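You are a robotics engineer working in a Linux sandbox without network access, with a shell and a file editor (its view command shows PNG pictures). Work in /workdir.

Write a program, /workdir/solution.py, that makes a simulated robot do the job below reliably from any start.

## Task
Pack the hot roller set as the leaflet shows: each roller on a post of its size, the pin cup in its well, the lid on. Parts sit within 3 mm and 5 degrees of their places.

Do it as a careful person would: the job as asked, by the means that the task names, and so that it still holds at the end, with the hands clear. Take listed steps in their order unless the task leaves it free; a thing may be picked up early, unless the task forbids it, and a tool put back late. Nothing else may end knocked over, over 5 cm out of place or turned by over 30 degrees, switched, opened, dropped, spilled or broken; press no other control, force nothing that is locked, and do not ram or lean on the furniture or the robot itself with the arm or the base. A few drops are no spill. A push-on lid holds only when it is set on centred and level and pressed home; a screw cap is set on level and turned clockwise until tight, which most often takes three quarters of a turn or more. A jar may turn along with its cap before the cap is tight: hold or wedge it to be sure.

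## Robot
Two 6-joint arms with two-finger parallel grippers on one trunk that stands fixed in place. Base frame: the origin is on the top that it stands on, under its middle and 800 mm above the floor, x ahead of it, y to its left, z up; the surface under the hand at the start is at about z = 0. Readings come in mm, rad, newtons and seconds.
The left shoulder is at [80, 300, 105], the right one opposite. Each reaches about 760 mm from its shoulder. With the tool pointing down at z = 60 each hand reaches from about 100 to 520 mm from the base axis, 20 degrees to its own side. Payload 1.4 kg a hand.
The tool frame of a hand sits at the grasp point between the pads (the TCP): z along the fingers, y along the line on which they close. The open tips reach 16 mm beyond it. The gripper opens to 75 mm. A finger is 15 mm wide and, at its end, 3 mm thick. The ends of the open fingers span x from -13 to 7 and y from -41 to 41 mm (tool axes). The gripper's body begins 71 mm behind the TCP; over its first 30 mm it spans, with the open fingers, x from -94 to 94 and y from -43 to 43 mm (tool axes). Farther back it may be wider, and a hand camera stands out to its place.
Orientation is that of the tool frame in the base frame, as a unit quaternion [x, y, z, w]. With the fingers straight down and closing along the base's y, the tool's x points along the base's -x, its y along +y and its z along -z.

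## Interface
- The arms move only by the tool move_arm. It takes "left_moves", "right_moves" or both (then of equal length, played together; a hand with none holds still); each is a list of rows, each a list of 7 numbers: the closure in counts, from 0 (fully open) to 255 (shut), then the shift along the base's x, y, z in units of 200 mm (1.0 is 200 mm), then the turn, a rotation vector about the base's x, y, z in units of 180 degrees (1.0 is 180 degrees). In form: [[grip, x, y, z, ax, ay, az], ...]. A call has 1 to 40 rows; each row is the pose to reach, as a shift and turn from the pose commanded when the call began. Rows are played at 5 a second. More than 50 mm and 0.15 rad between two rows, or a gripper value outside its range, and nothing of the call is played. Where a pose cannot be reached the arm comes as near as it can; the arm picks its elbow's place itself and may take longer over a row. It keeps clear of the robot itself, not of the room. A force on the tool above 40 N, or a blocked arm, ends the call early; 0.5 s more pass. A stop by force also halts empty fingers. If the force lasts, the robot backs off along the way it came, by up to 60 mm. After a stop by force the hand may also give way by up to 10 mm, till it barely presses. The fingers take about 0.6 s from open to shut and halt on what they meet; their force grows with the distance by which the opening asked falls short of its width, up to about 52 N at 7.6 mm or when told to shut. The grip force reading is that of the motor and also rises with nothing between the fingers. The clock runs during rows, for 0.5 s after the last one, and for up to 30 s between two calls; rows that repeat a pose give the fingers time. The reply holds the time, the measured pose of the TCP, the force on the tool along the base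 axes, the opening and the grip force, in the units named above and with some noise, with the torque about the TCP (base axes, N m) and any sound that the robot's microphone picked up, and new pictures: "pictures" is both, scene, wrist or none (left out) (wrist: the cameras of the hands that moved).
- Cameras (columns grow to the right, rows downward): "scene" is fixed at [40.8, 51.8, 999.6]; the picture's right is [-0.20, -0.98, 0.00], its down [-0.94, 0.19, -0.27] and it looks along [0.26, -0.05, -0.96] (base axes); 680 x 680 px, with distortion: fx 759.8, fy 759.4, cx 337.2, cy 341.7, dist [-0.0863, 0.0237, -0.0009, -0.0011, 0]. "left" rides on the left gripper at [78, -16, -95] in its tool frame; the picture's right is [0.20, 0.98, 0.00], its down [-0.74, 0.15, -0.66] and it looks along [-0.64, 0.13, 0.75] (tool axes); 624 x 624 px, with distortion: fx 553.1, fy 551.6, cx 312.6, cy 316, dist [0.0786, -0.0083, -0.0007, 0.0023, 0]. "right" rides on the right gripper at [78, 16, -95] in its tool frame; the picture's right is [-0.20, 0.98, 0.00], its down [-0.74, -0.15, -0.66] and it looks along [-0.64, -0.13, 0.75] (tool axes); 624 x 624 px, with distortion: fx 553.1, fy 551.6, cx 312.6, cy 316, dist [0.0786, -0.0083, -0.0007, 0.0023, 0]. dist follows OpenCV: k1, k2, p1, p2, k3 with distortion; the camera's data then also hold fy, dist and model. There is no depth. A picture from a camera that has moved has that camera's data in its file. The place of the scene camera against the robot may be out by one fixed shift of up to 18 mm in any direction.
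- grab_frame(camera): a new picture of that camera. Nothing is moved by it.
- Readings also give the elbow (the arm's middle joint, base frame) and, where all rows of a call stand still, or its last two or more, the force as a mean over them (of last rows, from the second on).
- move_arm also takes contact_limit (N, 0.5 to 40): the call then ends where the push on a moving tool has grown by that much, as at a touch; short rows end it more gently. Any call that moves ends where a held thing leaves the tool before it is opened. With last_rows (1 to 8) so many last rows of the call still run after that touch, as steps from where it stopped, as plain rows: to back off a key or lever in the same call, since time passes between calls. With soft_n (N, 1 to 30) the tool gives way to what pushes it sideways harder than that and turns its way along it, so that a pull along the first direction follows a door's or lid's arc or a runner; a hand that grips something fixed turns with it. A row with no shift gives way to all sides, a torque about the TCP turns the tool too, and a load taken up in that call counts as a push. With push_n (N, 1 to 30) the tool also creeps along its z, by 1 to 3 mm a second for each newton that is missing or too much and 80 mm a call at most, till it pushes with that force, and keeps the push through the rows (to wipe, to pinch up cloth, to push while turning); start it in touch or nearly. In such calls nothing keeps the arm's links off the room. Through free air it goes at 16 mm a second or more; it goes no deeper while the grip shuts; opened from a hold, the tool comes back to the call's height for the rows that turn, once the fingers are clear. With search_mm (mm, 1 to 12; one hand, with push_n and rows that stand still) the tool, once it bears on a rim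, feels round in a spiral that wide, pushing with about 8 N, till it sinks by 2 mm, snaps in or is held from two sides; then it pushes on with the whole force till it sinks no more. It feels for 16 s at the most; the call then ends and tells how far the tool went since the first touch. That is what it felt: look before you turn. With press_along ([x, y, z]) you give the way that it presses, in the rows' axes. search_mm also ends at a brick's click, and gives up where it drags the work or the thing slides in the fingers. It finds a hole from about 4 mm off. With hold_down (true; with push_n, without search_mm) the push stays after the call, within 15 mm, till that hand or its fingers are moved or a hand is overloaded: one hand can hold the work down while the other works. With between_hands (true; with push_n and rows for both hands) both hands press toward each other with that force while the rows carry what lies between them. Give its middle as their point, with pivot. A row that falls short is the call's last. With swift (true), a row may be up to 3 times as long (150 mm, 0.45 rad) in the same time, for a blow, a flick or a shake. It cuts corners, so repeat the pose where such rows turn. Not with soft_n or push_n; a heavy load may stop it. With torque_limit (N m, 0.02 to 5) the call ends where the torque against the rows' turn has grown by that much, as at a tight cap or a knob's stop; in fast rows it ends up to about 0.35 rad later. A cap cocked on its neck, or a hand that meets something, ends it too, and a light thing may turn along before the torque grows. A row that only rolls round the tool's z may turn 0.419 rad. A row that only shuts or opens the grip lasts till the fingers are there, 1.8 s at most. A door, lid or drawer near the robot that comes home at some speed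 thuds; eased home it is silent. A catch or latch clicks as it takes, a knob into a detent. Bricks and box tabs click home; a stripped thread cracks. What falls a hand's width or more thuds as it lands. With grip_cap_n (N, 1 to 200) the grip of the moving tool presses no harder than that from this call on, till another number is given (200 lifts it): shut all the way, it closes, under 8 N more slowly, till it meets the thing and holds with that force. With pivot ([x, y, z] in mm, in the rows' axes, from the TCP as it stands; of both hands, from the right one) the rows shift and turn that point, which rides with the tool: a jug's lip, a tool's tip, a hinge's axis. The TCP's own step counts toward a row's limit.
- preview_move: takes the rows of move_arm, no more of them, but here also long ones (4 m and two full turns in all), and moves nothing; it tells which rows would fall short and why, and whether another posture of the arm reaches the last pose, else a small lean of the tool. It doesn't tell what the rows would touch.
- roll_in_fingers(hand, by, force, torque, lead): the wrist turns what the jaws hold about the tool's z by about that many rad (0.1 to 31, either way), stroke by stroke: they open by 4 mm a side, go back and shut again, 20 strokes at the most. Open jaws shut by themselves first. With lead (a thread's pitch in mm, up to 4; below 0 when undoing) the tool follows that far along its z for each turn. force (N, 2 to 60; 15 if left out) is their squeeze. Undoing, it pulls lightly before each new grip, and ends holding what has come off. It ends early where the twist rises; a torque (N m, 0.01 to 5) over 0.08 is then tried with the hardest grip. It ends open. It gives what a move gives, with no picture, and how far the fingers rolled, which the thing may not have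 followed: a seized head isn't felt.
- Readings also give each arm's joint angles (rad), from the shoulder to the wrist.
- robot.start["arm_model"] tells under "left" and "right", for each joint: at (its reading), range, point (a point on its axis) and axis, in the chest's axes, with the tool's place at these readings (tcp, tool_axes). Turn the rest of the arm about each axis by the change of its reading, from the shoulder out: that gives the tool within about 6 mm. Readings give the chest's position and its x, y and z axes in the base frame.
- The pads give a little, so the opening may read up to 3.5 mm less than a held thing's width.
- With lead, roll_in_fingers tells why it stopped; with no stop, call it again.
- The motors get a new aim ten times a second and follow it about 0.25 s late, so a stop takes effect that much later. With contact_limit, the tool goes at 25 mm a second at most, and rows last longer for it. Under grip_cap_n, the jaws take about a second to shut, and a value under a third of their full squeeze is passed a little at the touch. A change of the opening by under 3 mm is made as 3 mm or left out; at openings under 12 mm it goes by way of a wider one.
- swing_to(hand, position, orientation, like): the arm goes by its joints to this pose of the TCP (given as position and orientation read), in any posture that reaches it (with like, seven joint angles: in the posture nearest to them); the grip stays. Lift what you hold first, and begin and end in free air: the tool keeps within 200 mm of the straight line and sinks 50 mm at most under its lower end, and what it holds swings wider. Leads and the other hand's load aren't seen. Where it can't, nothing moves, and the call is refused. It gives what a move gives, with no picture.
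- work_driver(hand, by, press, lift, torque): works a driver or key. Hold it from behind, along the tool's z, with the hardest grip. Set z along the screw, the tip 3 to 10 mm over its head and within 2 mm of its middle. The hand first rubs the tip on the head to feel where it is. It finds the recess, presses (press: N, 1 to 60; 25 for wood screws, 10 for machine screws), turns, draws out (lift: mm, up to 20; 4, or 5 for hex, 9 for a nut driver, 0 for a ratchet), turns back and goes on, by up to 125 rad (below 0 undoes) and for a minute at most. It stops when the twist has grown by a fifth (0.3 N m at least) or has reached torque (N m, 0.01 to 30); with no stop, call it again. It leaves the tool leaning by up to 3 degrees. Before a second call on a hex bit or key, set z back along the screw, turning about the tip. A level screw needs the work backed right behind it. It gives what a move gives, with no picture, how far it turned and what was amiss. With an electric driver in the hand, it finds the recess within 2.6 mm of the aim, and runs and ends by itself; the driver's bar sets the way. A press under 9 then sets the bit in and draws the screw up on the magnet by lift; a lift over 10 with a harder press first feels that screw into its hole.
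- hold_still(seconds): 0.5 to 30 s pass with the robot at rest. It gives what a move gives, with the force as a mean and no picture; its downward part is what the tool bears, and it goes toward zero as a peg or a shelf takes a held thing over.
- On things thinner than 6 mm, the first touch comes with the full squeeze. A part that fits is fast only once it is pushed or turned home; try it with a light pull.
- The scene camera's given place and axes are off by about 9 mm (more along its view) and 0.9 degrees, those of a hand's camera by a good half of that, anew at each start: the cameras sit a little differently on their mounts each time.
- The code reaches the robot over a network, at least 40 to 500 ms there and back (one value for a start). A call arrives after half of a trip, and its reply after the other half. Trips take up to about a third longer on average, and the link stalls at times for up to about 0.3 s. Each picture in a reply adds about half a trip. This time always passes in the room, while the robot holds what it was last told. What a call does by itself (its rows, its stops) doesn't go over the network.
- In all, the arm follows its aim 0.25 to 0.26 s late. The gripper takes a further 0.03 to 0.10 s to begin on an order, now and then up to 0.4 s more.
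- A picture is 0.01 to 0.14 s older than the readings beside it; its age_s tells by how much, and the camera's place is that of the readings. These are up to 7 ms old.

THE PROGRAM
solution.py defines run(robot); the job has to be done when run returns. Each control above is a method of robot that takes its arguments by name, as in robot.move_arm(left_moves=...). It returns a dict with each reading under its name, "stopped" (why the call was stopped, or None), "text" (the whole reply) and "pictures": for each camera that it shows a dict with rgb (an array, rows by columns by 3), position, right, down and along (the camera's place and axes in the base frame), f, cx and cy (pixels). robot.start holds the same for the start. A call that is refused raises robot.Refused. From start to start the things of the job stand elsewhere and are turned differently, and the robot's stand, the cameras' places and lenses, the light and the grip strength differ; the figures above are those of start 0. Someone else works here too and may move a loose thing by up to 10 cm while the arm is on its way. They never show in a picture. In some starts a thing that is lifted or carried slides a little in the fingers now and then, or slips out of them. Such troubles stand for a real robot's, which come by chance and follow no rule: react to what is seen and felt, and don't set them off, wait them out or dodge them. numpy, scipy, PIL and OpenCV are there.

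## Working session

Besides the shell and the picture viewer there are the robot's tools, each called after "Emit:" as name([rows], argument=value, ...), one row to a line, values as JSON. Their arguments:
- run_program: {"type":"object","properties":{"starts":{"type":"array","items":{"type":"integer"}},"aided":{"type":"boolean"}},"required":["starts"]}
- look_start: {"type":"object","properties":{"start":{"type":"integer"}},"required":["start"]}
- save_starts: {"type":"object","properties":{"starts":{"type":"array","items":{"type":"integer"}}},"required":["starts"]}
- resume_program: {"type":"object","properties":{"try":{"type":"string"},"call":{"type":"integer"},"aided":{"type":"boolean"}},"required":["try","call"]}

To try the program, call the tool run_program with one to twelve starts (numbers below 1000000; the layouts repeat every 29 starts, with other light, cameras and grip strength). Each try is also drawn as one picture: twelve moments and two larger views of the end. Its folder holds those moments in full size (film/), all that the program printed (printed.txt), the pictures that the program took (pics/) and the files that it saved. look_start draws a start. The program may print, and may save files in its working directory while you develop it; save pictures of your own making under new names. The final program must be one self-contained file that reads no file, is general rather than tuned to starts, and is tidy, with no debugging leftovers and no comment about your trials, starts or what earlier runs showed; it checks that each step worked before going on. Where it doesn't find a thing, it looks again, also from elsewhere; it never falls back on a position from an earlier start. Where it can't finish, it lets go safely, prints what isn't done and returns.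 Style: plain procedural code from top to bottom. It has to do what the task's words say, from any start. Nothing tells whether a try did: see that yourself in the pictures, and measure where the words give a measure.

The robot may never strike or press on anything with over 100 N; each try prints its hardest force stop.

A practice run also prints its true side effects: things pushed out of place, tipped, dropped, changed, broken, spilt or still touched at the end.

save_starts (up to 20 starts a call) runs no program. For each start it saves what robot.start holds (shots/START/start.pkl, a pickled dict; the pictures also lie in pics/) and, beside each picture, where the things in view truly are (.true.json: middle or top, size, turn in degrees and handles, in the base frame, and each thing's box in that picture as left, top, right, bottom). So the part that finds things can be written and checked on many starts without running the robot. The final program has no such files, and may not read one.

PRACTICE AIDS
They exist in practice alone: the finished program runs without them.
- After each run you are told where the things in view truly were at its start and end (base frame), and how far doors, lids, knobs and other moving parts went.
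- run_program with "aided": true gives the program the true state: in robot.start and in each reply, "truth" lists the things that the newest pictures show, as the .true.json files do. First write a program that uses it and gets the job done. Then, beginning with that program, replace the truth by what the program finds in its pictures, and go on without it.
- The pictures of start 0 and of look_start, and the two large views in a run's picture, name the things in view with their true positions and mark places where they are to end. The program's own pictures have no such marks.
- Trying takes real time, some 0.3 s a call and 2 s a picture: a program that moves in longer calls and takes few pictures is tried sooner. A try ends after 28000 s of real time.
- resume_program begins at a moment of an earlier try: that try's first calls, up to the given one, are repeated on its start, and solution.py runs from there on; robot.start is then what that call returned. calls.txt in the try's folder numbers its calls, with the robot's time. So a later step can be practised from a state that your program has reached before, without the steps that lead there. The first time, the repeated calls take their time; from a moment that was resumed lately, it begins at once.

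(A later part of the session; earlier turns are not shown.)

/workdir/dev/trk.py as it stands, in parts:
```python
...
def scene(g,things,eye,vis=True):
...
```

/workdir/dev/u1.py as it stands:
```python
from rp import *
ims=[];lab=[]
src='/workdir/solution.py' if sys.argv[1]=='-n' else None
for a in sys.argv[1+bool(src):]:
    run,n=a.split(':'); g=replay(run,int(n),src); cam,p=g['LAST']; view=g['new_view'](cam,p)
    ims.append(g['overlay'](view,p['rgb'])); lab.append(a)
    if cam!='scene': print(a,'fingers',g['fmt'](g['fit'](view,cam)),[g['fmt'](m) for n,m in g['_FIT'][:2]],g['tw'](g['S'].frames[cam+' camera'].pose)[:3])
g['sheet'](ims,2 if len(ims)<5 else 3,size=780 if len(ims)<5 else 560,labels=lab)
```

```bash
cd /workdir/dev; T() { grep -v "^ \|Traceback\|run_path" ../runs/$1/trace.txt | awk -F'[][]' -v a=$2 -v b=$3 '$2>=a && $2<=b' | cut -c1-${4:-160}; }; declare -f T > T.sh; T 012_start40 207 226; echo; grep -n "cup" ../runs/012_start10/trace.txt | head -3 | cut -c1-100; T 012_start10 195 232
```

```text
[207] find scene camera {'lid': [310.0, -411.0, 5.0, -0.0, -0.0, -179.0]}
[207] stock scene camera missing [] True packed 10
[207] RECOVERED
[207] plan lid [ 310.3 -411.2    5. ] right cost 13.3 gap 9 pitch 20 None
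[208] TEXT head pan, tilt: [-0.321, 1.04]
[208] travel right [ 310.9 -410.7  145.5] err [-0.3 -0.3 -1.8 -0.3 -0.2 -0. ] F[-0.4  1.9 -2.2] w33.6 t483.7
[209] look right ok  BAD 
[209] follow lid False ld:115/.69/.57/.2 None [ 310.3 -411.2    5.    -0.5   -0.4 -179.4]
[209] SETBACK in take the lid is not where it was
[210] TEXT head pan, tilt: [-0.321, 1.04]
[210] grip (41.6,) F[ 0.7 -0.2 -0.7] w41.6 t485.9
[211] TEXT head pan, tilt: [-0.321, 1.04]
[212] find scene camera {'lid': [309.0, -409.0, 5.0, 1.0, -0.0, 179.0]}
[212] stock scene camera missing [] True packed 10
[212] RECOVERED
[212] plan lid [ 308.9 -409.1    5. ] right cost 16.0 gap 9 pitch 35 None
[213] TEXT head pan, tilt: [-0.321, 1.04]
[213] travel right [ 309.6 -409.5  145.5] err [-1.3  1.7  1.  -0.1 -0.1 -0.4] F[-0.9 -0.4  0.3] w35.6 t491.9
[214] look right ok  BAD 
[214] follow lid False ld:118/.61/.50/.1 None [ 308.9 -409.1    5.     0.7   -0.3  179.3]
[214] SETBACK in take the lid is not where it was
[215] TEXT head pan, tilt: [-0.321, 1.04]
[215] grip (43.6,) F[ 0.6  0.3 -0.2] w43.6 t494.1
[216] TEXT head pan, tilt: [-0.321, 1.04]
[217] find scene camera {'lid': [313.0, -411.0, 5.0, -0.0, -0.0, -179.0]}
[217] stock scene camera missing [] True packed 10
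[217] RECOVERED
[217] plan lid [ 312.8 -410.7    5. ] right cost 23.4 gap 9 pitch 20 None
[218] TEXT head pan, tilt: [-0.321, 1.04]
[218] travel right [ 313.3 -410.3  145.5] err [ 0.8 -1.2 -1.6 -0.2  0.  -0.1] F[-1.3  0.2 -0.7] w33.8 t500.2
[219] look right ok  BAD 
[219] follow lid False ld:115/.76/.71/.2 None [ 312.8 -410.7    5.    -0.4   -0.4 -179.2]
[219] SETBACK in take the lid is not where it was
[220] TEXT head pan, tilt: [-0.321, 1.04]
[220] grip (41.8,) F[-0.5  0.7 -0.9] w41.8 t502.4
[221] TEXT head pan, tilt: [-0.321, 1.04]
[222] find scene camera {'case': [311.0, -141.0, 5.0, -0.0, 0.0, 2.0]}
[222] find scene camera {'lid': [310.0, -409.0, 5.0, 1.0, -0.0, 179.0]}
[222] stock scene camera missing [] True packed 6
[222] RECOVERED
[223] TEXT head pan, tilt: [-0.321, 1.04]
[223] travel right [ 166.1 -591.4  180. ] err [ 1.7  1.2  0.3 -0.1 -0.2 -0.2] F[ 0.2  1.2 -2.5] w41.8 t513.5
[224] stock scene camera missing [] True packed 7
[224] plan large roller 2 [ 354.9 -172.6   49.4] right cost 1.8 gap 9 pitch 10 None
[224] plan large roller 3 [ 354.6 -116.    50. ] right cost 3.1 gap 9 pitch 10 None
[225] TEXT head pan, tilt: [-0.321, 1.04]
[225] travel right [ 353.7 -114.9  140. ] err [ 2.9  0.3  1.6  0.1 -0.7  0.5] F[ 0.8 -0.1  0.2] w53.8 t521.7
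[226] look right ok mt l1 l2 m1 m2 BAD 
[226] follow large roller 3 True l3:141/.71/.67/.9 case [ 44.9  26.5  44.6  -0.3  -0.7 -40. ]
[226] == take large roller 3 None [None, None]
[226] plan large roller 1 [353.1 -60.5  49.3] right cost 0.7 gap 9 pitch 15 None
[226] plan large roller 2 [ 353.  -170.9   50.2] right cost 1.3 gap 9 pitch 10 None

2:[0] find scene camera {'large roller 1': [209.0, 252.0, 5.0, 0.0, 0.0, 0.0], 'large roller 2': [28
247:[158] plan cup [ 40.2 139.4  -0.1] right cost 2.2 gap 9 pitch 10 None
264:[174] plan cup [ 41.1 139.1  -0.1] right cost 1.9 gap 9 pitch 10 None
[195]   glide  [297.3 -25.4 100.9] err [-0.5 -0.6  0.4 -0.  -0.  -0.1] F[-0.4  0.8  0.3] w33.7 t423.3
[196] look right ok  BAD ce:31/.38/.36/-1.0 mt:28/.43/.33/-1.0 ld:54/.36/.32/-1.0 l2:52/.41/.41/.7 m3:57/.39/.38/.7
[196] follow cup True cp:108/.64/.62/1.0 right [ 10.7  -0.7  34.  -11.7   0.2  -0.3]
[198]   settle err [-0.4 -0.3  0.8 -0.2  0.1 -0.4] sag [-0.  -0.  -0.3  0.1  0.  -0.1] F[-1.  -2.6 -1.7] w33.7 t425.9
[199]   DIP [-0.9 -1.2  9.1  0.2 -0.4  0. ] F[1.4 2.  4.4] w33.7 t428.1
[200]   glide  [297.  -25.4 101.1] err [-0.4 -0.5  0.4 -0.  -0.2 -0.1] F[-2.1 -2.4 -1.6] w33.7 t429.4
[201] look right ok  BAD ce:31/.45/.44/-1.0 mt:27/.39/.31/-1.0 ld:33/.31/.29/-1.0 l2:53/.32/.29/.7 m3:64/.36/.32/.9
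[201] follow cup True cp:108/.63/.61/1.0 right [ 10.7  -0.7  33.9 -11.7   0.1  -0.3]
[204]   settle err [ 0.1  0.2  0.8  0.  -0.1 -0.2] sag [-0.   0.1 -0.4  0.1  0.  -0.1] F[-1.8 -1.5 -1.5] w33.7 t433.2
[205]   DIP [ 0.5  0.3  9.3  0.3 -0.3  0.1] F[2.  2.6 5.2] w33.7 t435.5
[205] SETBACK in seat the cup does not go in
[207] follow medium roller 1 False None case [-4.1 84.9 44.5  0.  -0.2 40. ]
[207] follow small roller 1 False s1:141/.48/.43/.2 case [-47.1  85.8  45.    0.5   0.6   0. ]
[207] follow small roller 2 False s2:89/.48/.45/.1 case [-47.1  30.9  44.3   0.    0.9 -90. ]
[207] find scene camera {}
[207] stock scene camera missing [] True packed 9
[207] RECOVERED
[208] travel right [297.1 -25.3 120.2] err [ 0.4 -0.4 -1.5  0.2  0.2 -0.1] F[ 0.2  0.9 -1.6] w33.7 t440.6
[209] look right ok  BAD ce:42/.49/.47/-1.0 mt:30/.39/.36/-1.0 ld:40/.45/.36/.5 l2:85/.38/.38/.7 m3:85/.37/.36/.9
[209] follow cup True cp:108/.62/.61/1.0 right [ 10.8  -0.5  33.8 -11.7  -0.1  -0.4]
[211]   glide  [297.2 -25.4 100.9] err [ 0.7  0.6 -0.7  0.   0.3 -0.1] F[1.8 1.5 0.1] w33.7 t443.9
[212] look right ok  BAD ce:28/.52/.50/-1.0 mt:28/.35/.24/-1.0 ld:32/.35/.32/-1.0 l2:49/.42/.41/.7 m3:72/.40/.37/.9
[212] follow cup True cp:108/.64/.58/1.0 right [ 10.6  -0.6  34.1 -11.6  -0.   -0.4]
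[214]   settle err [-0.3 -0.6  1.2 -0.3  0.4 -0.2] sag [ 0.   0.  -0.3  0.   0.  -0. ] F[-2.4 -2.7 -1.2] w33.7 t446.4
[215]   DIP [-0.3 -0.4  9.6  0.4 -0.3  0.2] F[2.3 1.8 4.7] w33.7 t448.8
[216]   glide  [297.  -25.4 101.1] err [-0.2 -0.3  1.1 -0.3 -0.2 -0.1] F[-2.  -3.2 -2.8] w33.7 t450.0
[217] look right ok  BAD ce:29/.38/.35/.8 mt:27/.43/.36/-1.0 ld:33/.30/.29/-1.0 l2:57/.37/.36/.7 m3:77/.41/.39/.9
[217] follow cup True cp:108/.63/.61/1.0 right [ 10.8  -0.5  33.8 -11.7  -0.   -0.3]
[219]   settle err [-0.6  0.1  0.6  0.   0.2 -0.2] sag [ 0.   0.2 -0.3  0.1  0.   0. ] F[ 0.2 -0.3  0.2] w33.7 t452.4
[220]   DIP [-0.6 -0.6  9.3  0.3 -0.2  0.1] F[0.9 1.3 4.6] w33.7 t454.6
[221]   glide  [297.2 -25.4 100.9] err [-0.1 -0.1 -0.4  0.   0.1 -0.1] F[ 0.4  1.  -0.3] w33.7 t455.9
[222] look right ok  BAD ce:33/.38/.34/-1.0 mt:27/.42/.32/-1.0 ld:53/.40/.39/-1.0 l2:49/.40/.38/.7 m3:77/.37/.36/.9
[222] follow cup True cp:108/.62/.59/1.0 right [ 10.7  -0.7  34.  -11.6   0.2  -0.4]
[223]   settle err [ 0.  -0.4  1.5 -0.3  0.  -0. ] sag [ 0.   0.1 -0.3  0.1  0.   0. ] F[ 0.4  1.  -0.3] w33.7 t455.9
[224]   DIP [-0.6 -0.5  9.1  0.5 -0.3  0. ] F[1.6 2.8 4.1] w33.7 t459.3
[224] SETBACK in seat the cup does not go in
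[226] follow medium roller 1 False None case [-4.1 84.9 44.5  0.  -0.2 40. ]
[226] follow small roller 1 False s1:148/.52/.45/.1 case [-47.1  85.8  45.    0.5   0.6   0. ]
[226] follow small roller 2 False s2:94/.36/.33/.0 case [-47.1  30.9  44.3   0.    0.9 -90. ]
[226] find scene camera {}
[226] stock scene camera missing [] True packed 9
[226] RECOVERED
[227] travel right [297.1 -25.4 120.2] err [-0.4 -0.1 -0.6  0.   0.1  0.2] F[-0.6 -1.3 -0.6] w33.7 t464.4
[228] look right ok ld BAD ce:46/.51/.50/-1.0 mt:30/.32/.28/-1.0 l2:90/.37/.36/.7 m3:73/.42/.41/.9
[228] follow cup True cp:108/.60/.58/1.0 right [ 10.7  -0.5  34.  -11.7   0.   -0.4]
[230]   glide  [298.6 -24.8 101.1] err [ 0.2  0.   0.2 -0.1  0.1  0.2] F[ 0.2 -0.5 -0.4] w33.7 t467.2
[231] look right ok  BAD ce:31/.43/.41/.8 mt:27/.24/.24/-1.0 ld:32/.54/.39/-1.0 l2:53/.40/.35/.6 m3:71/.39/.36/.7
[231] follow cup True cp:108/.65/.63/1.0 right [ 10.7  -0.6  33.9 -11.7   0.1  -0.3]
[232]   settle err [ 0.1  0.   2.4 -0.   0.1 -0.1] sag [ 0.   0.1 -0.3  0.   0.1 -0. ] F[ 0.2 -0.5 -0.4] w33.7 t467.2
```

```bash
cd /workdir/dev && . ./T.sh; T 012_start3 0 40 170 | grep -v travel; ls ../runs/012_start3/pics/*.png | head -18 | xargs -n1 basename | tr '\n' ' '
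```

```text
[0] find scene camera {'case': [299.0, -144.0, 5.0, 0.0, -0.0, -0.0]}
[0] find scene camera {'large roller 1': [219.0, 46.0, 5.0, -0.0, 0.0, -0.0], 'large roller 2': [379.0, 115.0, 5.0, -0.0, -0.0, -0.0], 'large roller 3': [300.0, 186.0, 5.
[0] stock scene camera missing ['lid'] True packed 0
[3] find scene camera {'lid': [296.0, -409.0, 5.0, 0.0, 0.0, -0.0]}
[3] stock scene camera missing [] True packed 0
[6] look left ok ce mt ld BAD 
[8] look left ok ce mt ld BAD 
[10] look left ok ce mt ld BAD 
[14] look right ok ce mt BAD 
[16] look right ok ce mt m2 s3 BAD 
[18] look right ok ce mt BAD 
[20] look right ok mt l1 l2 m2 s1 s2 cp BAD 
[20] follow medium roller 1 True m1:141/.62/.56/1.0 None [ 136.2   39.1   15.4  126.5    7.5 -121.7]
[22] look right ok mt l1 s1 BAD 
[22] follow medium roller 1 True m1:114/.66/.58/1.0 None [ 135.4   38.9   15.2  124.3    8.6 -122.6]
[22] plan medium roller 1 None
[22] plan medium roller 2 [296.2  41.    5.2] right cost 0.3 gap 9 pitch 10 None
[22] plan medium roller 3 [376.6 180.7   5. ] left cost 1.7 gap 9 pitch 20 None
[26] look left ok mt l2 BAD 
[26] follow medium roller 3 True m3:142/.77/.74/1.0 None [376.6 180.6   5.3  -0.   -0.2   0. ]
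[26]   settle err [-0.6  0.7  5.5 -0.5  0.3  0.1] sag [ 0.   0.  -0.2  0.   0.1  0.1] F[-1.8  0.8 -0.6] w47.1 t89.0
[27]   glide  [376.4 180.6  55.3] err [-0.6 -0.1  0.7  0.1  0.  -0.3] F[-3.3  0.7 -2.5] w47.1 t91.6
[27]   settle err [-0.6 -0.1  0.7 -0.1  0.1  0.3] sag [ 0.   0.1 -0.2 -0.   0.1  0.1] F[-3.3  0.7 -2.5] w47.1 t91.6
[28] grip (0, 28) F[-1.2  0.9  0.9] w27.8 t93.5
[29]   glide  [375.9 180.5  80.9] err [-0.1  0.1 -1.6 -0.1  0.1 -0. ] F[ 0.6 -0.9  0.7] w27.8 t95.3
[29] == take medium roller 3 None ['medium roller 3', None]
[31] look left ok ce mt ld BAD 
[31] follow medium roller 3 True m3:131/.81/.78/.7 left [ 16.2   0.2  47.3 -19.8   0.    0. ]
[32]   glide  [291.5 -63.8 153.9] err [-0.8 -1.2 -4.3 -0.   0.7  0.2] F[ 2.6 -4.7  2.4] w27.8 t101.4
[33] look left ok ce mt ld BAD 
[33] follow medium roller 3 True m3:132/.79/.77/.7 left [ 16.1   0.2  47.2 -19.8   0.    0. ]
[33]   settle err [-0.2  0.1 -2.3  0.6  0.3 -0.1] sag [-0.  -0.2 -0.2 -0.   0.1  0. ] F[ 2.6 -4.7  2.4] w27.8 t101.4
[34]   DIP [-0.6  0.1 38.2  0.2  0.4 -0.1] F[ 2.2 -3.8  1.1] w27.8 t104.1
[35]   glide PRESS [291.3 -64.1  96.7] err [-0.6 -0.3  2.3 -0.   0.6  0.1] F[ 2.9 -4.4  2.4] w27.8 t106.5
[36] grip (36.0,) F[-1.   0.7  0.2] w35.8 t107.6
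[38] look left ok ce mt BAD 
[38] follow medium roller 3 True m3:140/.77/.74/1.0 case [ -4.7  85.1  44.3  -0.   -0.2 -30. ]
[38] == seat medium roller 3 True [None, None]
[38] plan large roller 1 [216.5  40.6   5.3] right cost 0.8 gap 9 pitch 10 None
[38] plan large roller 2 [376.9 110.1   5. ] left cost 2.1 gap 9 pitch 25 None
[38] plan large roller 3 [297.5 180.3   5. ] left cost 2.1 gap 9 pitch 25 None
[40] look left ok mt l2 s2 s3 BAD 
[40] follow large roller 3 True l3:118/.74/.68/.8 None [297.  179.9   5.1  -0.2  -0.5   0. ]
000_left.png 000_right.png 000_scene.png 004_scene.png 008_left.png 011_left.png 014_left.png 020_right.png 022_right.png 025_right.png 027_right.png 030_right.png 036_left.png 042_left.png 045_left.png 051_left.png 054_left.png 061_left.png 
```

```bash
cd /workdir/dev && . ./T.sh; grep "head pan" ../runs/012_start40/trace.txt | cut -d' ' -f2- | uniq -c; grep "scene" ../runs/012_start40/trace.txt | cut -c1-130 | head -50; T 012_start10 156 192; python3 - <<'E'
import pickle,glob
for i in range(40):
    s=pickle.load(open(f'/workdir/shots/{i}/start.pkl','rb'))
    k=[x for x in s if 'head' in x]
    if k: print(i,k,s[k[0]],end='; ')
E
```

```text
    180 TEXT head pan, tilt: [-0.321, 1.04]
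[0] find scene camera {'case': [307.0, -149.0, 5.0, 0.0, 0.0, -0.0]}
[0] find scene camera {'large roller 1': [378.0, 116.0, 5.0, -0.0, -0.0, -0.0], 'large roller 2': [219.0, 48.0, 5.0, 0.0, -0.0, 0.
[0] stock scene camera missing ['lid'] False packed 0
[3] find scene camera {'lid': [292.0, -409.0, 5.0, -0.0, 1.0, 0.0]}
[3] stock scene camera missing [] False packed 0
[72] stock scene camera missing [] True packed 3
[93] find scene camera {}
[93] stock scene camera missing [] True packed 4
[124] stock scene camera missing [] True packed 6
[178] stock scene camera missing [] True packed 9
[197] stock scene camera missing [] True packed 10
[202] find scene camera {'lid': [306.0, -410.0, 5.0, 1.0, -0.0, 179.0]}
[202] stock scene camera missing [] True packed 10
[207] find scene camera {'lid': [310.0, -411.0, 5.0, -0.0, -0.0, -179.0]}
[207] stock scene camera missing [] True packed 10
[212] find scene camera {'lid': [309.0, -409.0, 5.0, 1.0, -0.0, 179.0]}
[212] stock scene camera missing [] True packed 10
[217] find scene camera {'lid': [313.0, -411.0, 5.0, -0.0, -0.0, -179.0]}
[217] stock scene camera missing [] True packed 10
[222] find scene camera {'case': [311.0, -141.0, 5.0, -0.0, 0.0, 2.0]}
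[222] find scene camera {'lid': [310.0, -409.0, 5.0, 1.0, -0.0, 179.0]}
[222] stock scene camera missing [] True packed 6
[224] stock scene camera missing [] True packed 7
[229] stock scene camera missing [] True packed 7
[244] find scene camera {}
[244] stock scene camera missing [] True packed 10
[249] find scene camera {'lid': [309.0, -408.0, 5.0, 1.0, -0.0, 179.0]}
[249] stock scene camera missing [] True packed 10
[252] stock scene camera missing [] True packed 10
[157] travel left [166.  591.3 180. ] err [-0.   0.2  2.   0.2 -0.3  0.2] F[0.  0.1 0.2] w28.7 t343.7
[158] stock scene camera missing [] True packed 9
[158] plan cup [ 40.2 139.4  -0.1] right cost 2.2 gap 9 pitch 10 None
[159] travel right [248.  -30.6 190. ] err [-0.6  1.2  4.  -0.3 -0.9  0.1] F[1.3 1.  2.9] w74.9 t351.8
[160] look right ok ce BAD mt:106/.30/.26/-1.0 l1:90/.38/.36/.4 m1:113/.42/.41/.5 s1:35/.40/.40/.8 l2:144/.34/.28/.7 l3:97/.36/.36/.3 m2:112/.38/.37/.4 m3:147/.
[161] travel right [236.2  98.  160. ] err [-0.1 -0.4 -2.5  0.   0.2 -0.1] F[-1.  -3.6 -1.4] w74.9 t355.6
[162] look right ok  BAD mt:52/.44/.34/-1.0 l1:123/.44/.34/.6 m1:124/.47/.36/.7 s1:138/.33/.28/.8 l2:96/.46/.41/.5 l3:76/.45/.37/.5 m2:121/.39/.27/.6 m3:73/.53/
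[163] travel right [322.  -10.4 190. ] err [-0.6 -0.9 -2.7 -0.3  0.4  0.2] F[1.1 0.5 0.4] w74.9 t361.5
[164] look right ok ce l1 BAD mt:201/.39/.22/-1.0 m1:103/.28/.16/.8 s1:111/.33/.29/.6 l2:146/.42/.40/.6 l3:90/.38/.35/1.0 m2:112/.26/.21/.7 m3:146/.33/.29/.5 s2
[165] travel right [257.4 -42.1 160. ] err [-0.3 -0.3 -1.4 -0.2  0.4 -0.1] F[-0.6 -0.7 -1.1] w74.9 t367.5
[166] look right ok ld BAD ce:164/.43/.35/1.0 mt:59/.41/.34/-1.0 l2:89/.45/.38/.7 m3:108/.45/.40/.8 s3:110/.35/.35/1.0
[167] travel right [255.3  45.6 190. ] err [ 1.1 -0.2  0.3  0.4 -0.1  0.2] F[ 0.2 -0.7 -1.2] w74.9 t372.0
[168] look right ok s3 BAD ce:137/.44/.42/1.0 mt:144/.21/.16/-1.0 l1:104/.42/.34/.9 m1:124/.44/.37/.9 s1:116/.53/.48/.8 l2:126/.41/.33/.9 l3:118/.45/.39/1.0 m2:
[169] travel right [301.2 -62.6 160. ] err [ 0.5  0.  -0.3  0.3  0.2  0. ] F[2.9 3.2 1.8] w74.9 t375.4
[170] look right ok l1 m1 s1 s2 BAD ce:211/.51/.37/.7 mt:195/.27/.19/-1.0 l2:147/.38/.36/.6 l3:111/.45/.36/.9 m2:90/.39/.32/1.0 m3:148/.48/.45/.7 s3:62/.46/.36/
[171] travel right [204.8  11.6 190. ] err [-0.4  0.1 -1.4  0.1  0.4  0.1] F[0.4 0.5 0.5] w74.9 t380.8
[172] look right ok  BAD ce:181/.40/.39/.9 mt:51/.31/.30/-1.0 l1:53/.52/.44/.4 m1:79/.38/.35/.5 s1:95/.37/.36/.6 l2:113/.38/.33/.7 l3:119/.45/.41/.6 m2:127/.44/
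[173] travel right [307.5 -40.4 190. ] err [ 0.4 -0.2 -1.2  0.2  0.3  0.3] F[-0.9 -0.1 -0.6] w74.9 t386.8
[174] look right ok ce l1 l3 m1 m2 m3 s1 s2 s3 BAD mt:231/.41/.22/-1.0 l2:133/.52/.47/.9
[174] plan cup [ 41.1 139.1  -0.1] right cost 1.9 gap 9 pitch 10 None
[175] travel right [ 41.2 138.9  72.9] err [ 0.5  0.3 -3.3 -0.2  0.6  0.3] F[-0.2  5.6  2.1] w52.1 t392.3
[176] look right ok  BAD mt:45/.20/.21/-1.0
[176] follow cup True cp:115/.57/.56/.9 None [ 30.9 150.5   0.3   0.9   0.2  97.9]
[177] stock scene camera missing [] True packed 9
[177] == take cup None [None, None]
[177] plan cup [ 36.4 151.9   0.4] right cost 2.5 gap 9 pitch 15 None
[178] travel right [ 36.6 151.8  73.4] err [ 1.7 -1.3 -1.2  0.1  0.5 -0.1] F[ 0.4 -0.8 -1.2] w52.1 t395.4
[179] look right ok  BAD mt:54/.22/.22/-1.0
[179] follow cup True cp:110/.56/.53/1.0 None [ 33.6 150.6   0.8   0.2   0.4  98. ]
[180] stock scene camera missing [] True packed 9
[181]   settle err [ 0.5 -0.1  2.2  0.   0.2 -0.1] sag [ 0.  -0.2 -0.1 -0.1 -0.1 -0.1] F[ 1.  -1.  -0.8] w52.1 t398.2
[182]   glide  [ 37.2 150.5  33.9] err [-0.6  1.   2.7 -0.1 -0.6  0. ] F[ 0.6 -3.1 -0.2] w52.1 t400.5
[182]   settle err [-0.6  1.   2.7  0.6  0.2 -0. ] sag [ 0.  -0.1 -0.1  0.  -0.  -0.1] F[ 0.6 -3.1 -0.2] w52.1 t400.5
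[183] grip (0, 18) F[-0.2 -2.3 -0.9] w33.7 t402.6
[184]   glide  [ 36.6 151.2  61.6] err [-0.1 -1.8 -4.8 -0.   0.5  0. ] F[0.  2.5 0.4] w33.7 t404.4
[184] == take cup None [None, 'cup']
[185] travel right [295.5 -23.7 120.5] err [ 0.5  1.6 -0.7 -0.1  0.2 -0.2] F[0.3 1.5 0. ] w33.7 t411.5
[186] look right ok  BAD ce:40/.51/.48/-1.0 mt:29/.30/.22/-1.0 ld:57/.52/.43/.5 l2:93/.36/.35/.6 m3:117/.35/.31/.9
[186] follow cup True cp:108/.60/.57/1.0 right [ 10.9  -0.6  33.8 -11.8   0.1  -0.4]
[188]   glide  [298.3 -23.2 101. ] err [-0.4 -0.5  2.1 -0.2 -0.3 -0.2] F[-1.1 -2.4  0. ] w33.7 t414.6
[189] look right ok s3 BAD ce:39/.47/.36/-1.0 mt:28/.45/.24/-1.0 ld:54/.39/.36/-1.0 l2:52/.37/.35/.6 m3:87/.33/.31/.7
[189] follow cup True cp:108/.62/.57/1.0 right [ 10.8  -0.6  33.8 -11.7  -0.   -0.4]
```

```bash
cd /workdir/dev && time python3 u1.py 012_start40:3 012_start40:209 012_start10:160 012_start10:174 012_start3:20 012_start3:22 | cut -c1-150
```

```text
Setback: the lid is not where it was
Setback: the lid is not where it was
Setback: the lid is not where it was
012_start40:209 fingers n135 q0.68 w0.67 c0.86 ['n122 q0.82 w0.80 c0.98', 'n116 q0.80 w0.78 c1.00'] [ 73.75  12.67 -87.45]
012_start10:160 fingers n119 q0.82 w0.80 c0.90 ['n117 q0.81 w0.79 c0.96', 'n119 q0.82 w0.80 c0.98'] [ 79.41  10.78 -89.03]
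Setback: the cup is not where it was
diverged at 174 {'camera': 'right'} {'camera': 'scene'}
012_start10:174 fingers n119 q0.81 w0.79 c0.80 ['n117 q0.81 w0.79 c0.96', 'n119 q0.82 w0.80 c0.98'] [ 79.34  10.72 -89.13]
012_start3:20 fingers n123 q0.79 w0.76 c0.85 ['n121 q0.82 w0.80 c0.78', 'n123 q0.83 w0.81 c0.84'] [ 81.7   11.71 -98.09]
012_start3:22 fingers n123 q0.81 w0.76 c0.75 ['n121 q0.82 w0.80 c0.78', 'n123 q0.83 w0.81 c0.84'] [ 81.7   11.7  -98.09]
real	2m52.352s
user	4m37.569s
sys	0m0.649s
```

View /tmp/a.png

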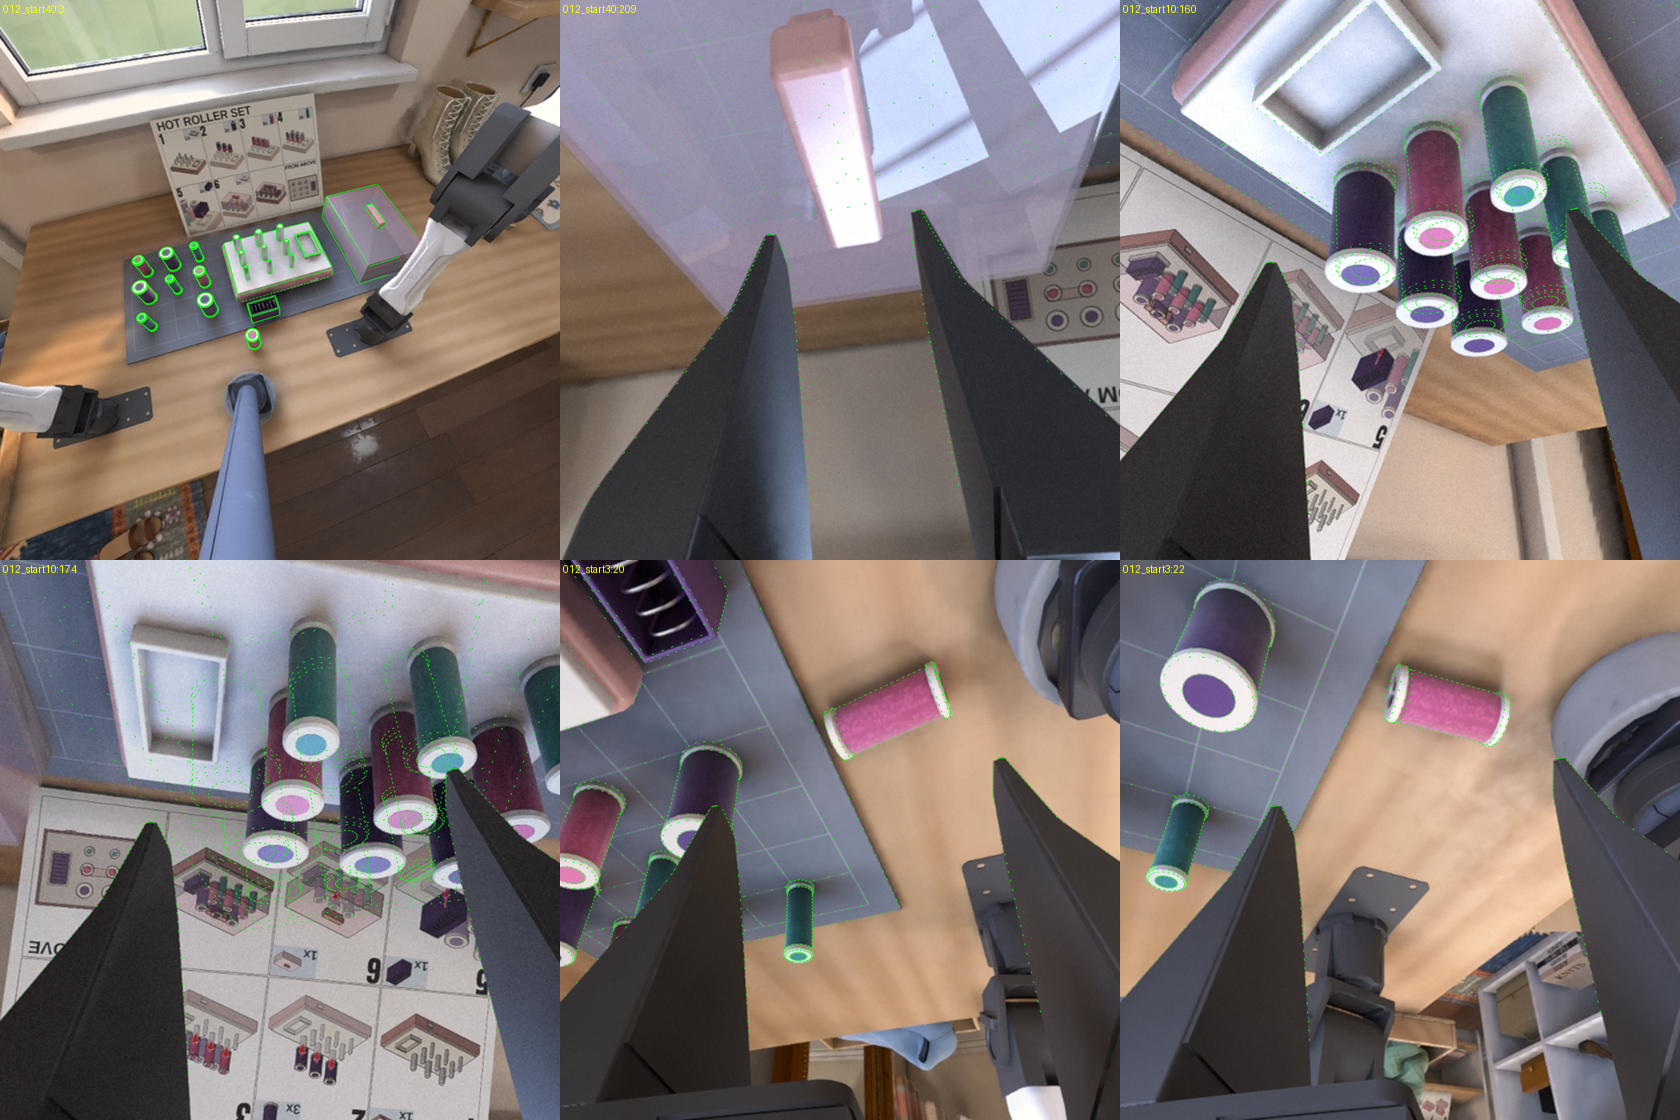

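Emit:
save_starts(starts=[40,41,42,43,44,45,46,47,48,49,50,51,52,53,54,55,56,57,58,59])

```text
shots/40: start.pkl, pics/000_scene.true.json, pics/000_right.true.json, pics/000_left.true.json
shots/41: start.pkl, pics/000_scene.true.json, pics/000_right.true.json, pics/000_left.true.json
shots/42: start.pkl, pics/000_scene.true.json, pics/000_right.true.json, pics/000_left.true.json
shots/43: start.pkl, pics/000_scene.true.json, pics/000_right.true.json, pics/000_left.true.json
shots/44: start.pkl, pics/000_scene.true.json, pics/000_right.true.json, pics/000_left.true.json
shots/45: start.pkl, pics/000_scene.true.json, pics/000_right.true.json, pics/000_left.true.json
shots/46: start.pkl, pics/000_scene.true.json, pics/000_right.true.json, pics/000_left.true.json
shots/47: start.pkl, pics/000_scene.true.json, pics/000_right.true.json, pics/000_left.true.json
shots/48: start.pkl, pics/000_scene.true.json, pics/000_right.true.json, pics/000_left.true.json
shots/49: start.pkl, pics/000_scene.true.json, pics/000_right.true.json, pics/000_left.true.json
shots/50: start.pkl, pics/000_scene.true.json, pics/000_right.true.json, pics/000_left.true.json
shots/51: start.pkl, pics/000_scene.true.json, pics/000_right.true.json, pics/000_left.true.json
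shots/52: start.pkl, pics/000_scene.true.json, pics/000_right.true.json, pics/000_left.true.json
shots/53: start.pkl, pics/000_scene.true.json, pics/000_right.true.json, pics/000_left.true.json
shots/54: start.pkl, pics/000_scene.true.json, pics/000_right.true.json, pics/000_left.true.json
shots/55: start.pkl, pics/000_scene.true.json, pics/000_right.true.json, pics/000_left.true.json
shots/56: start.pkl, pics/000_scene.true.json, pics/000_right.true.json, pics/000_left.true.json
shots/57: start.pkl, pics/000_scene.true.json, pics/000_right.true.json, pics/000_left.true.json
shots/58: start.pkl, pics/000_scene.true.json, pics/000_right.true.json, pics/000_left.true.json
shots/59: start.pkl, pics/000_scene.true.json, pics/000_right.true.json, pics/000_left.true.json
```

```bash
cd /workdir/dev && cat t5.py; python3 - <<'E'
import pickle,glob,numpy as np
for i in range(60):
    s=pickle.load(open(f'/workdir/shots/{i}/start.pkl','rb')); p=s['pictures']['scene']
    if i>=40 or p['f']<650: print(i,[x for x in s if 'head' in x],np.round(p['position']).tolist(),p['f'],p['rgb'].shape[0],p['dist'][:2],p.get('model'),[int(s['pictures'][c]['rgb'].mean()) for c in ('scene','left','right')])
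E
```

```text
exec(open('p1.py').read()); exec(open('p2.py').read()); exec(open('tu.py').read())
import sys
tot=0
for i in map(int,sys.argv[1:]):
    s=pickle.load(open(f'../shots/{i}/start.pkl','rb')); tr=json.load(open(glob.glob(f"../shots/{i}/pics/*scene.true.json")[0]))['things']
    begin(SimpleNamespace(start=s)); t=time.time(); v=new_view('scene',s['pictures']['scene']); take_stock(v); t=time.time()-t
    if 'case' not in S.frames: print(i,'NO CASE'); continue
    G=truth_poses(tr)['case']@inverse(where('case')); bad=[]; es=[]
    for n in THINGS[2:]:
        if n not in S.frames: continue
        k=kind_of(n); c=carry(G@where(n),np.array([[0,0,{'cup':20,'lid':53}.get(k,31)]]))[0]
        e=min(np.linalg.norm(c-x['centre']) for x in tr if 'size' in x and k in x['name']); es.append(e)
        if e>4: bad.append((n,round(e),c.round().tolist()))
    print(i,f'{t:.1f}s','G',tw(G).round()[[0,1,5]],'mat' if 'mat' in S.frames else 'NOMAT','missing',missing(),'bad',bad,'med',np.median(es).round(1))
    Image.fromarray(overlay(v,s['pictures']['scene']['rgb'])).save(f'/tmp/s{i}.png')
3 [] [12.0, -113.0, 1018.0] 624.8 680 [-0.0863  0.0237] radial [147, 135, 128]
4 [] [-25.0, -116.0, 1010.0] 629.4 680 [-0.0863  0.0237] radial [109, 80, 89]
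8 [] [-118.0, -120.0, 1031.0] 563.5 680 [-0.0863  0.0237] radial [136, 92, 106]
9 [] [53.0, -290.0, 950.0] 603.2 680 [-0.0863  0.0237] radial [126, 92, 121]
13 [] [79.0, -74.0, 995.0] 627.9 680 [-0.0863  0.0237] radial [135, 110, 118]
14 [] [-16.0, -142.0, 1012.0] 631.0 680 [-0.0863  0.0237] radial [138, 137, 123]
15 [] [-36.0, -111.0, 1007.0] 632.0 680 [-0.0863  0.0237] radial [125, 129, 114]
19 [] [39.0, -83.0, 987.0] 592.0 680 [-0.0863  0.0237] radial [127, 80, 108]
21 [] [22.0, -54.0, 1025.0] 619.6 680 [-0.0863  0.0237] radial [124, 75, 101]
24 [] [62.0, -114.0, 1006.0] 611.6 680 [-0.0863  0.0237] radial [178, 99, 110]
26 [] [83.0, -37.0, 994.0] 621.0 680 [-0.0863  0.0237] radial [126, 93, 135]
27 [] [-2.0, -142.0, 1018.0] 629.6 680 [-0.0863  0.0237] radial [155, 131, 243]
28 [] [73.0, -158.0, 967.0] 612.6 680 [-0.0863  0.0237] radial [131, 104, 97]
30 [] [-35.0, -161.0, 1024.0] 634.1 680 [-0.0863  0.0237] radial [126, 95, 107]
36 [] [-40.0, -178.0, 1001.0] 615.0 680 [-0.0863  0.0237] radial [136, 109, 121]
37 [] [57.0, -86.0, 1077.0] 623.8 680 [-0.0863  0.0237] radial [115, 90, 123]
40 ['head pan, tilt'] [-81.0, -26.0, 602.0] 325.3 680 [-0.0863  0.0237] radial [114, 91, 101]
41 [] [28.0, 349.0, 899.0] 774.6 680 [-0.0863  0.0237] radial [126, 117, 111]
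42 [] [39.0, -70.0, 985.0] 627.2 680 [-0.0863  0.0237] radial [141, 98, 130]
43 [] [34.0, 361.0, 888.0] 774.4 680 [-0.0863  0.0237] radial [140, 107, 117]
44 [] [-179.0, 338.0, 795.0] 755.2 680 [-0.0863  0.0237] radial [135, 115, 135]
45 [] [-59.0, -296.0, 1299.0] 815.9 680 [-0.0863  0.0237] radial [131, 98, 132]
46 [] [43.0, -42.0, 1028.0] 592.7 680 [-0.0863  0.0237] radial [124, 87, 99]
47 [] [-28.0, -148.0, 1015.0] 622.6 680 [-0.0863  0.0237] radial [124, 94, 114]
48 [] [50.0, -100.0, 987.0] 594.6 680 [-0.0863  0.0237] radial [123, 103, 103]
49 [] [16.0, -42.0, 1024.0] 613.6 680 [-0.0863  0.0237] radial [129, 110, 110]
50 [] [-99.0, 286.0, 878.0] 755.7 680 [-0.0863  0.0237] radial [140, 94, 111]
51 [] [63.0, -124.0, 1014.0] 599.7 680 [-0.0863  0.0237] radial [121, 114, 122]
52 [] [12.0, -100.0, 965.0] 585.3 680 [-0.0863  0.0237] radial [126, 94, 121]
53 [] [-543.0, -1383.0, 1511.0] 825.0 680 [-0.0863  0.0237] radial [121, 102, 104]
54 [] [-65.0, -126.0, 989.0] 630.7 680 [-0.0863  0.0237] radial [129, 114, 109]
55 [] [9.0, -134.0, 963.0] 691.1 680 [-0.0863  0.0237] radial [131, 103, 124]
56 [] [-55.0, -55.0, 999.0] 688.7 680 [-0.0863  0.0237] radial [122, 117, 126]
57 [] [90.0, 740.0, 601.0] 711.5 680 [-0.0863  0.0237] radial [130, 101, 101]
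58 [] [-774.0, 2269.0, 1006.0] 825.0 680 [-0.0863  0.0237] radial [116, 83, 116]
59 [] [-40.0, -55.0, 1023.0] 701.3 680 [-0.0863  0.0237] radial [133, 121, 116]
```

```bash
cd /workdir/dev && export OMP_NUM_THREADS=1 OPENBLAS_NUM_THREADS=1; (python3 t5.py 40 41 42 43 44 45 46 47 48 49 > /tmp/o1 & python3 t5.py 50 51 52 53 54 55 56 57 58 59 > /tmp/o2; wait; cat /tmp/o1 /tmp/o2 | cut -c1-260); python3 - <<'E'
import glob,os
from PIL import Image
out=Image.new('RGB',(1600,1600))
for n,i in enumerate([40,53,57,58]):
    f=f'/tmp/s{i}.png'
    if not os.path.exists(f): f=glob.glob(f'/workdir/shots/{i}/pics/*scene.png')[0]
    out.paste(Image.open(f).convert('RGB').resize((800,800),Image.LANCZOS),(n%2*800,n//2*800))
out.save('/tmp/a.png')
E
```

```text
40 6.4s G [  7. -10.   1.] NOMAT missing ['lid'] bad [] med 2.2
41 6.7s G [-0. -9.  0.] NOMAT missing ['medium roller 3'] bad [('medium roller 2', 7, [68.0, -87.0, 37.0])] med 1.1
42 NO CASE
43 7.0s G [ 5.  6. -0.] mat missing ['large roller 3', 'medium roller 3'] bad [] med 1.2
44 7.3s G [ -6. -11.  -1.] mat missing [] bad [] med 1.2
45 6.9s G [15.  1. -0.] mat missing ['lid'] bad [] med 1.0
46 6.2s G [10. 15. -0.] mat missing ['lid'] bad [] med 0.5
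47 5.3s G [ -2. -12.   0.] mat missing ['lid'] bad [] med 0.7
48 6.5s G [11. -1.  0.] mat missing ['medium roller 3', 'lid'] bad [('cup', 5, [118.0, 118.0, 19.0])] med 1.0
49 5.4s G [1. 8. 1.] mat missing ['lid'] bad [] med 1.5
50 7.7s G [-7.  6. -0.] mat missing ['lid'] bad [] med 0.5
51 6.0s G [-3. -6. -0.] mat missing ['lid'] bad [] med 0.7
52 7.4s G [-5. 13.  0.] mat missing ['medium roller 3', 'small roller 3', 'lid'] bad [] med 0.8
53 7.5s G [-22.  -6.   1.] NOMAT missing [] bad [('medium roller 2', 17, [385.0, 383.0, 19.0]), ('medium roller 3', 7, [-9.0, 158.0, 36.0]), ('small roller 2', 21, [307.0, 313.0, 16.0])] med 2.1
54 6.3s G [ 1.  8. -0.] mat missing ['lid'] bad [] med 1.0
55 6.5s G [-3.  8.  0.] mat missing [] bad [] med 0.8
56 5.3s G [  2. -10.   0.] mat missing ['lid'] bad [('cup', 5, [119.0, 79.0, 19.0])] med 0.6
57 5.6s G [-4.  5. -0.] mat missing ['cup', 'lid'] bad [] med 0.5
58 7.1s G [-32.  99.  -0.] NOMAT missing ['lid'] bad [('large roller 1', 16, [387.0, 175.0, 36.0]), ('large roller 2', 18, [304.0, 248.0, 36.0]), ('large roller 3', 158, [179.0, -61.0, 23.0]), ('medium roller 1', 18, [301.0, 108.0, 36.0]), ('medium roller 2', 
59 4.9s G [  0. -16.  -0.] mat missing ['lid'] bad [('cup', 6, [120.0, -85.0, 19.0])] med 1.0
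```

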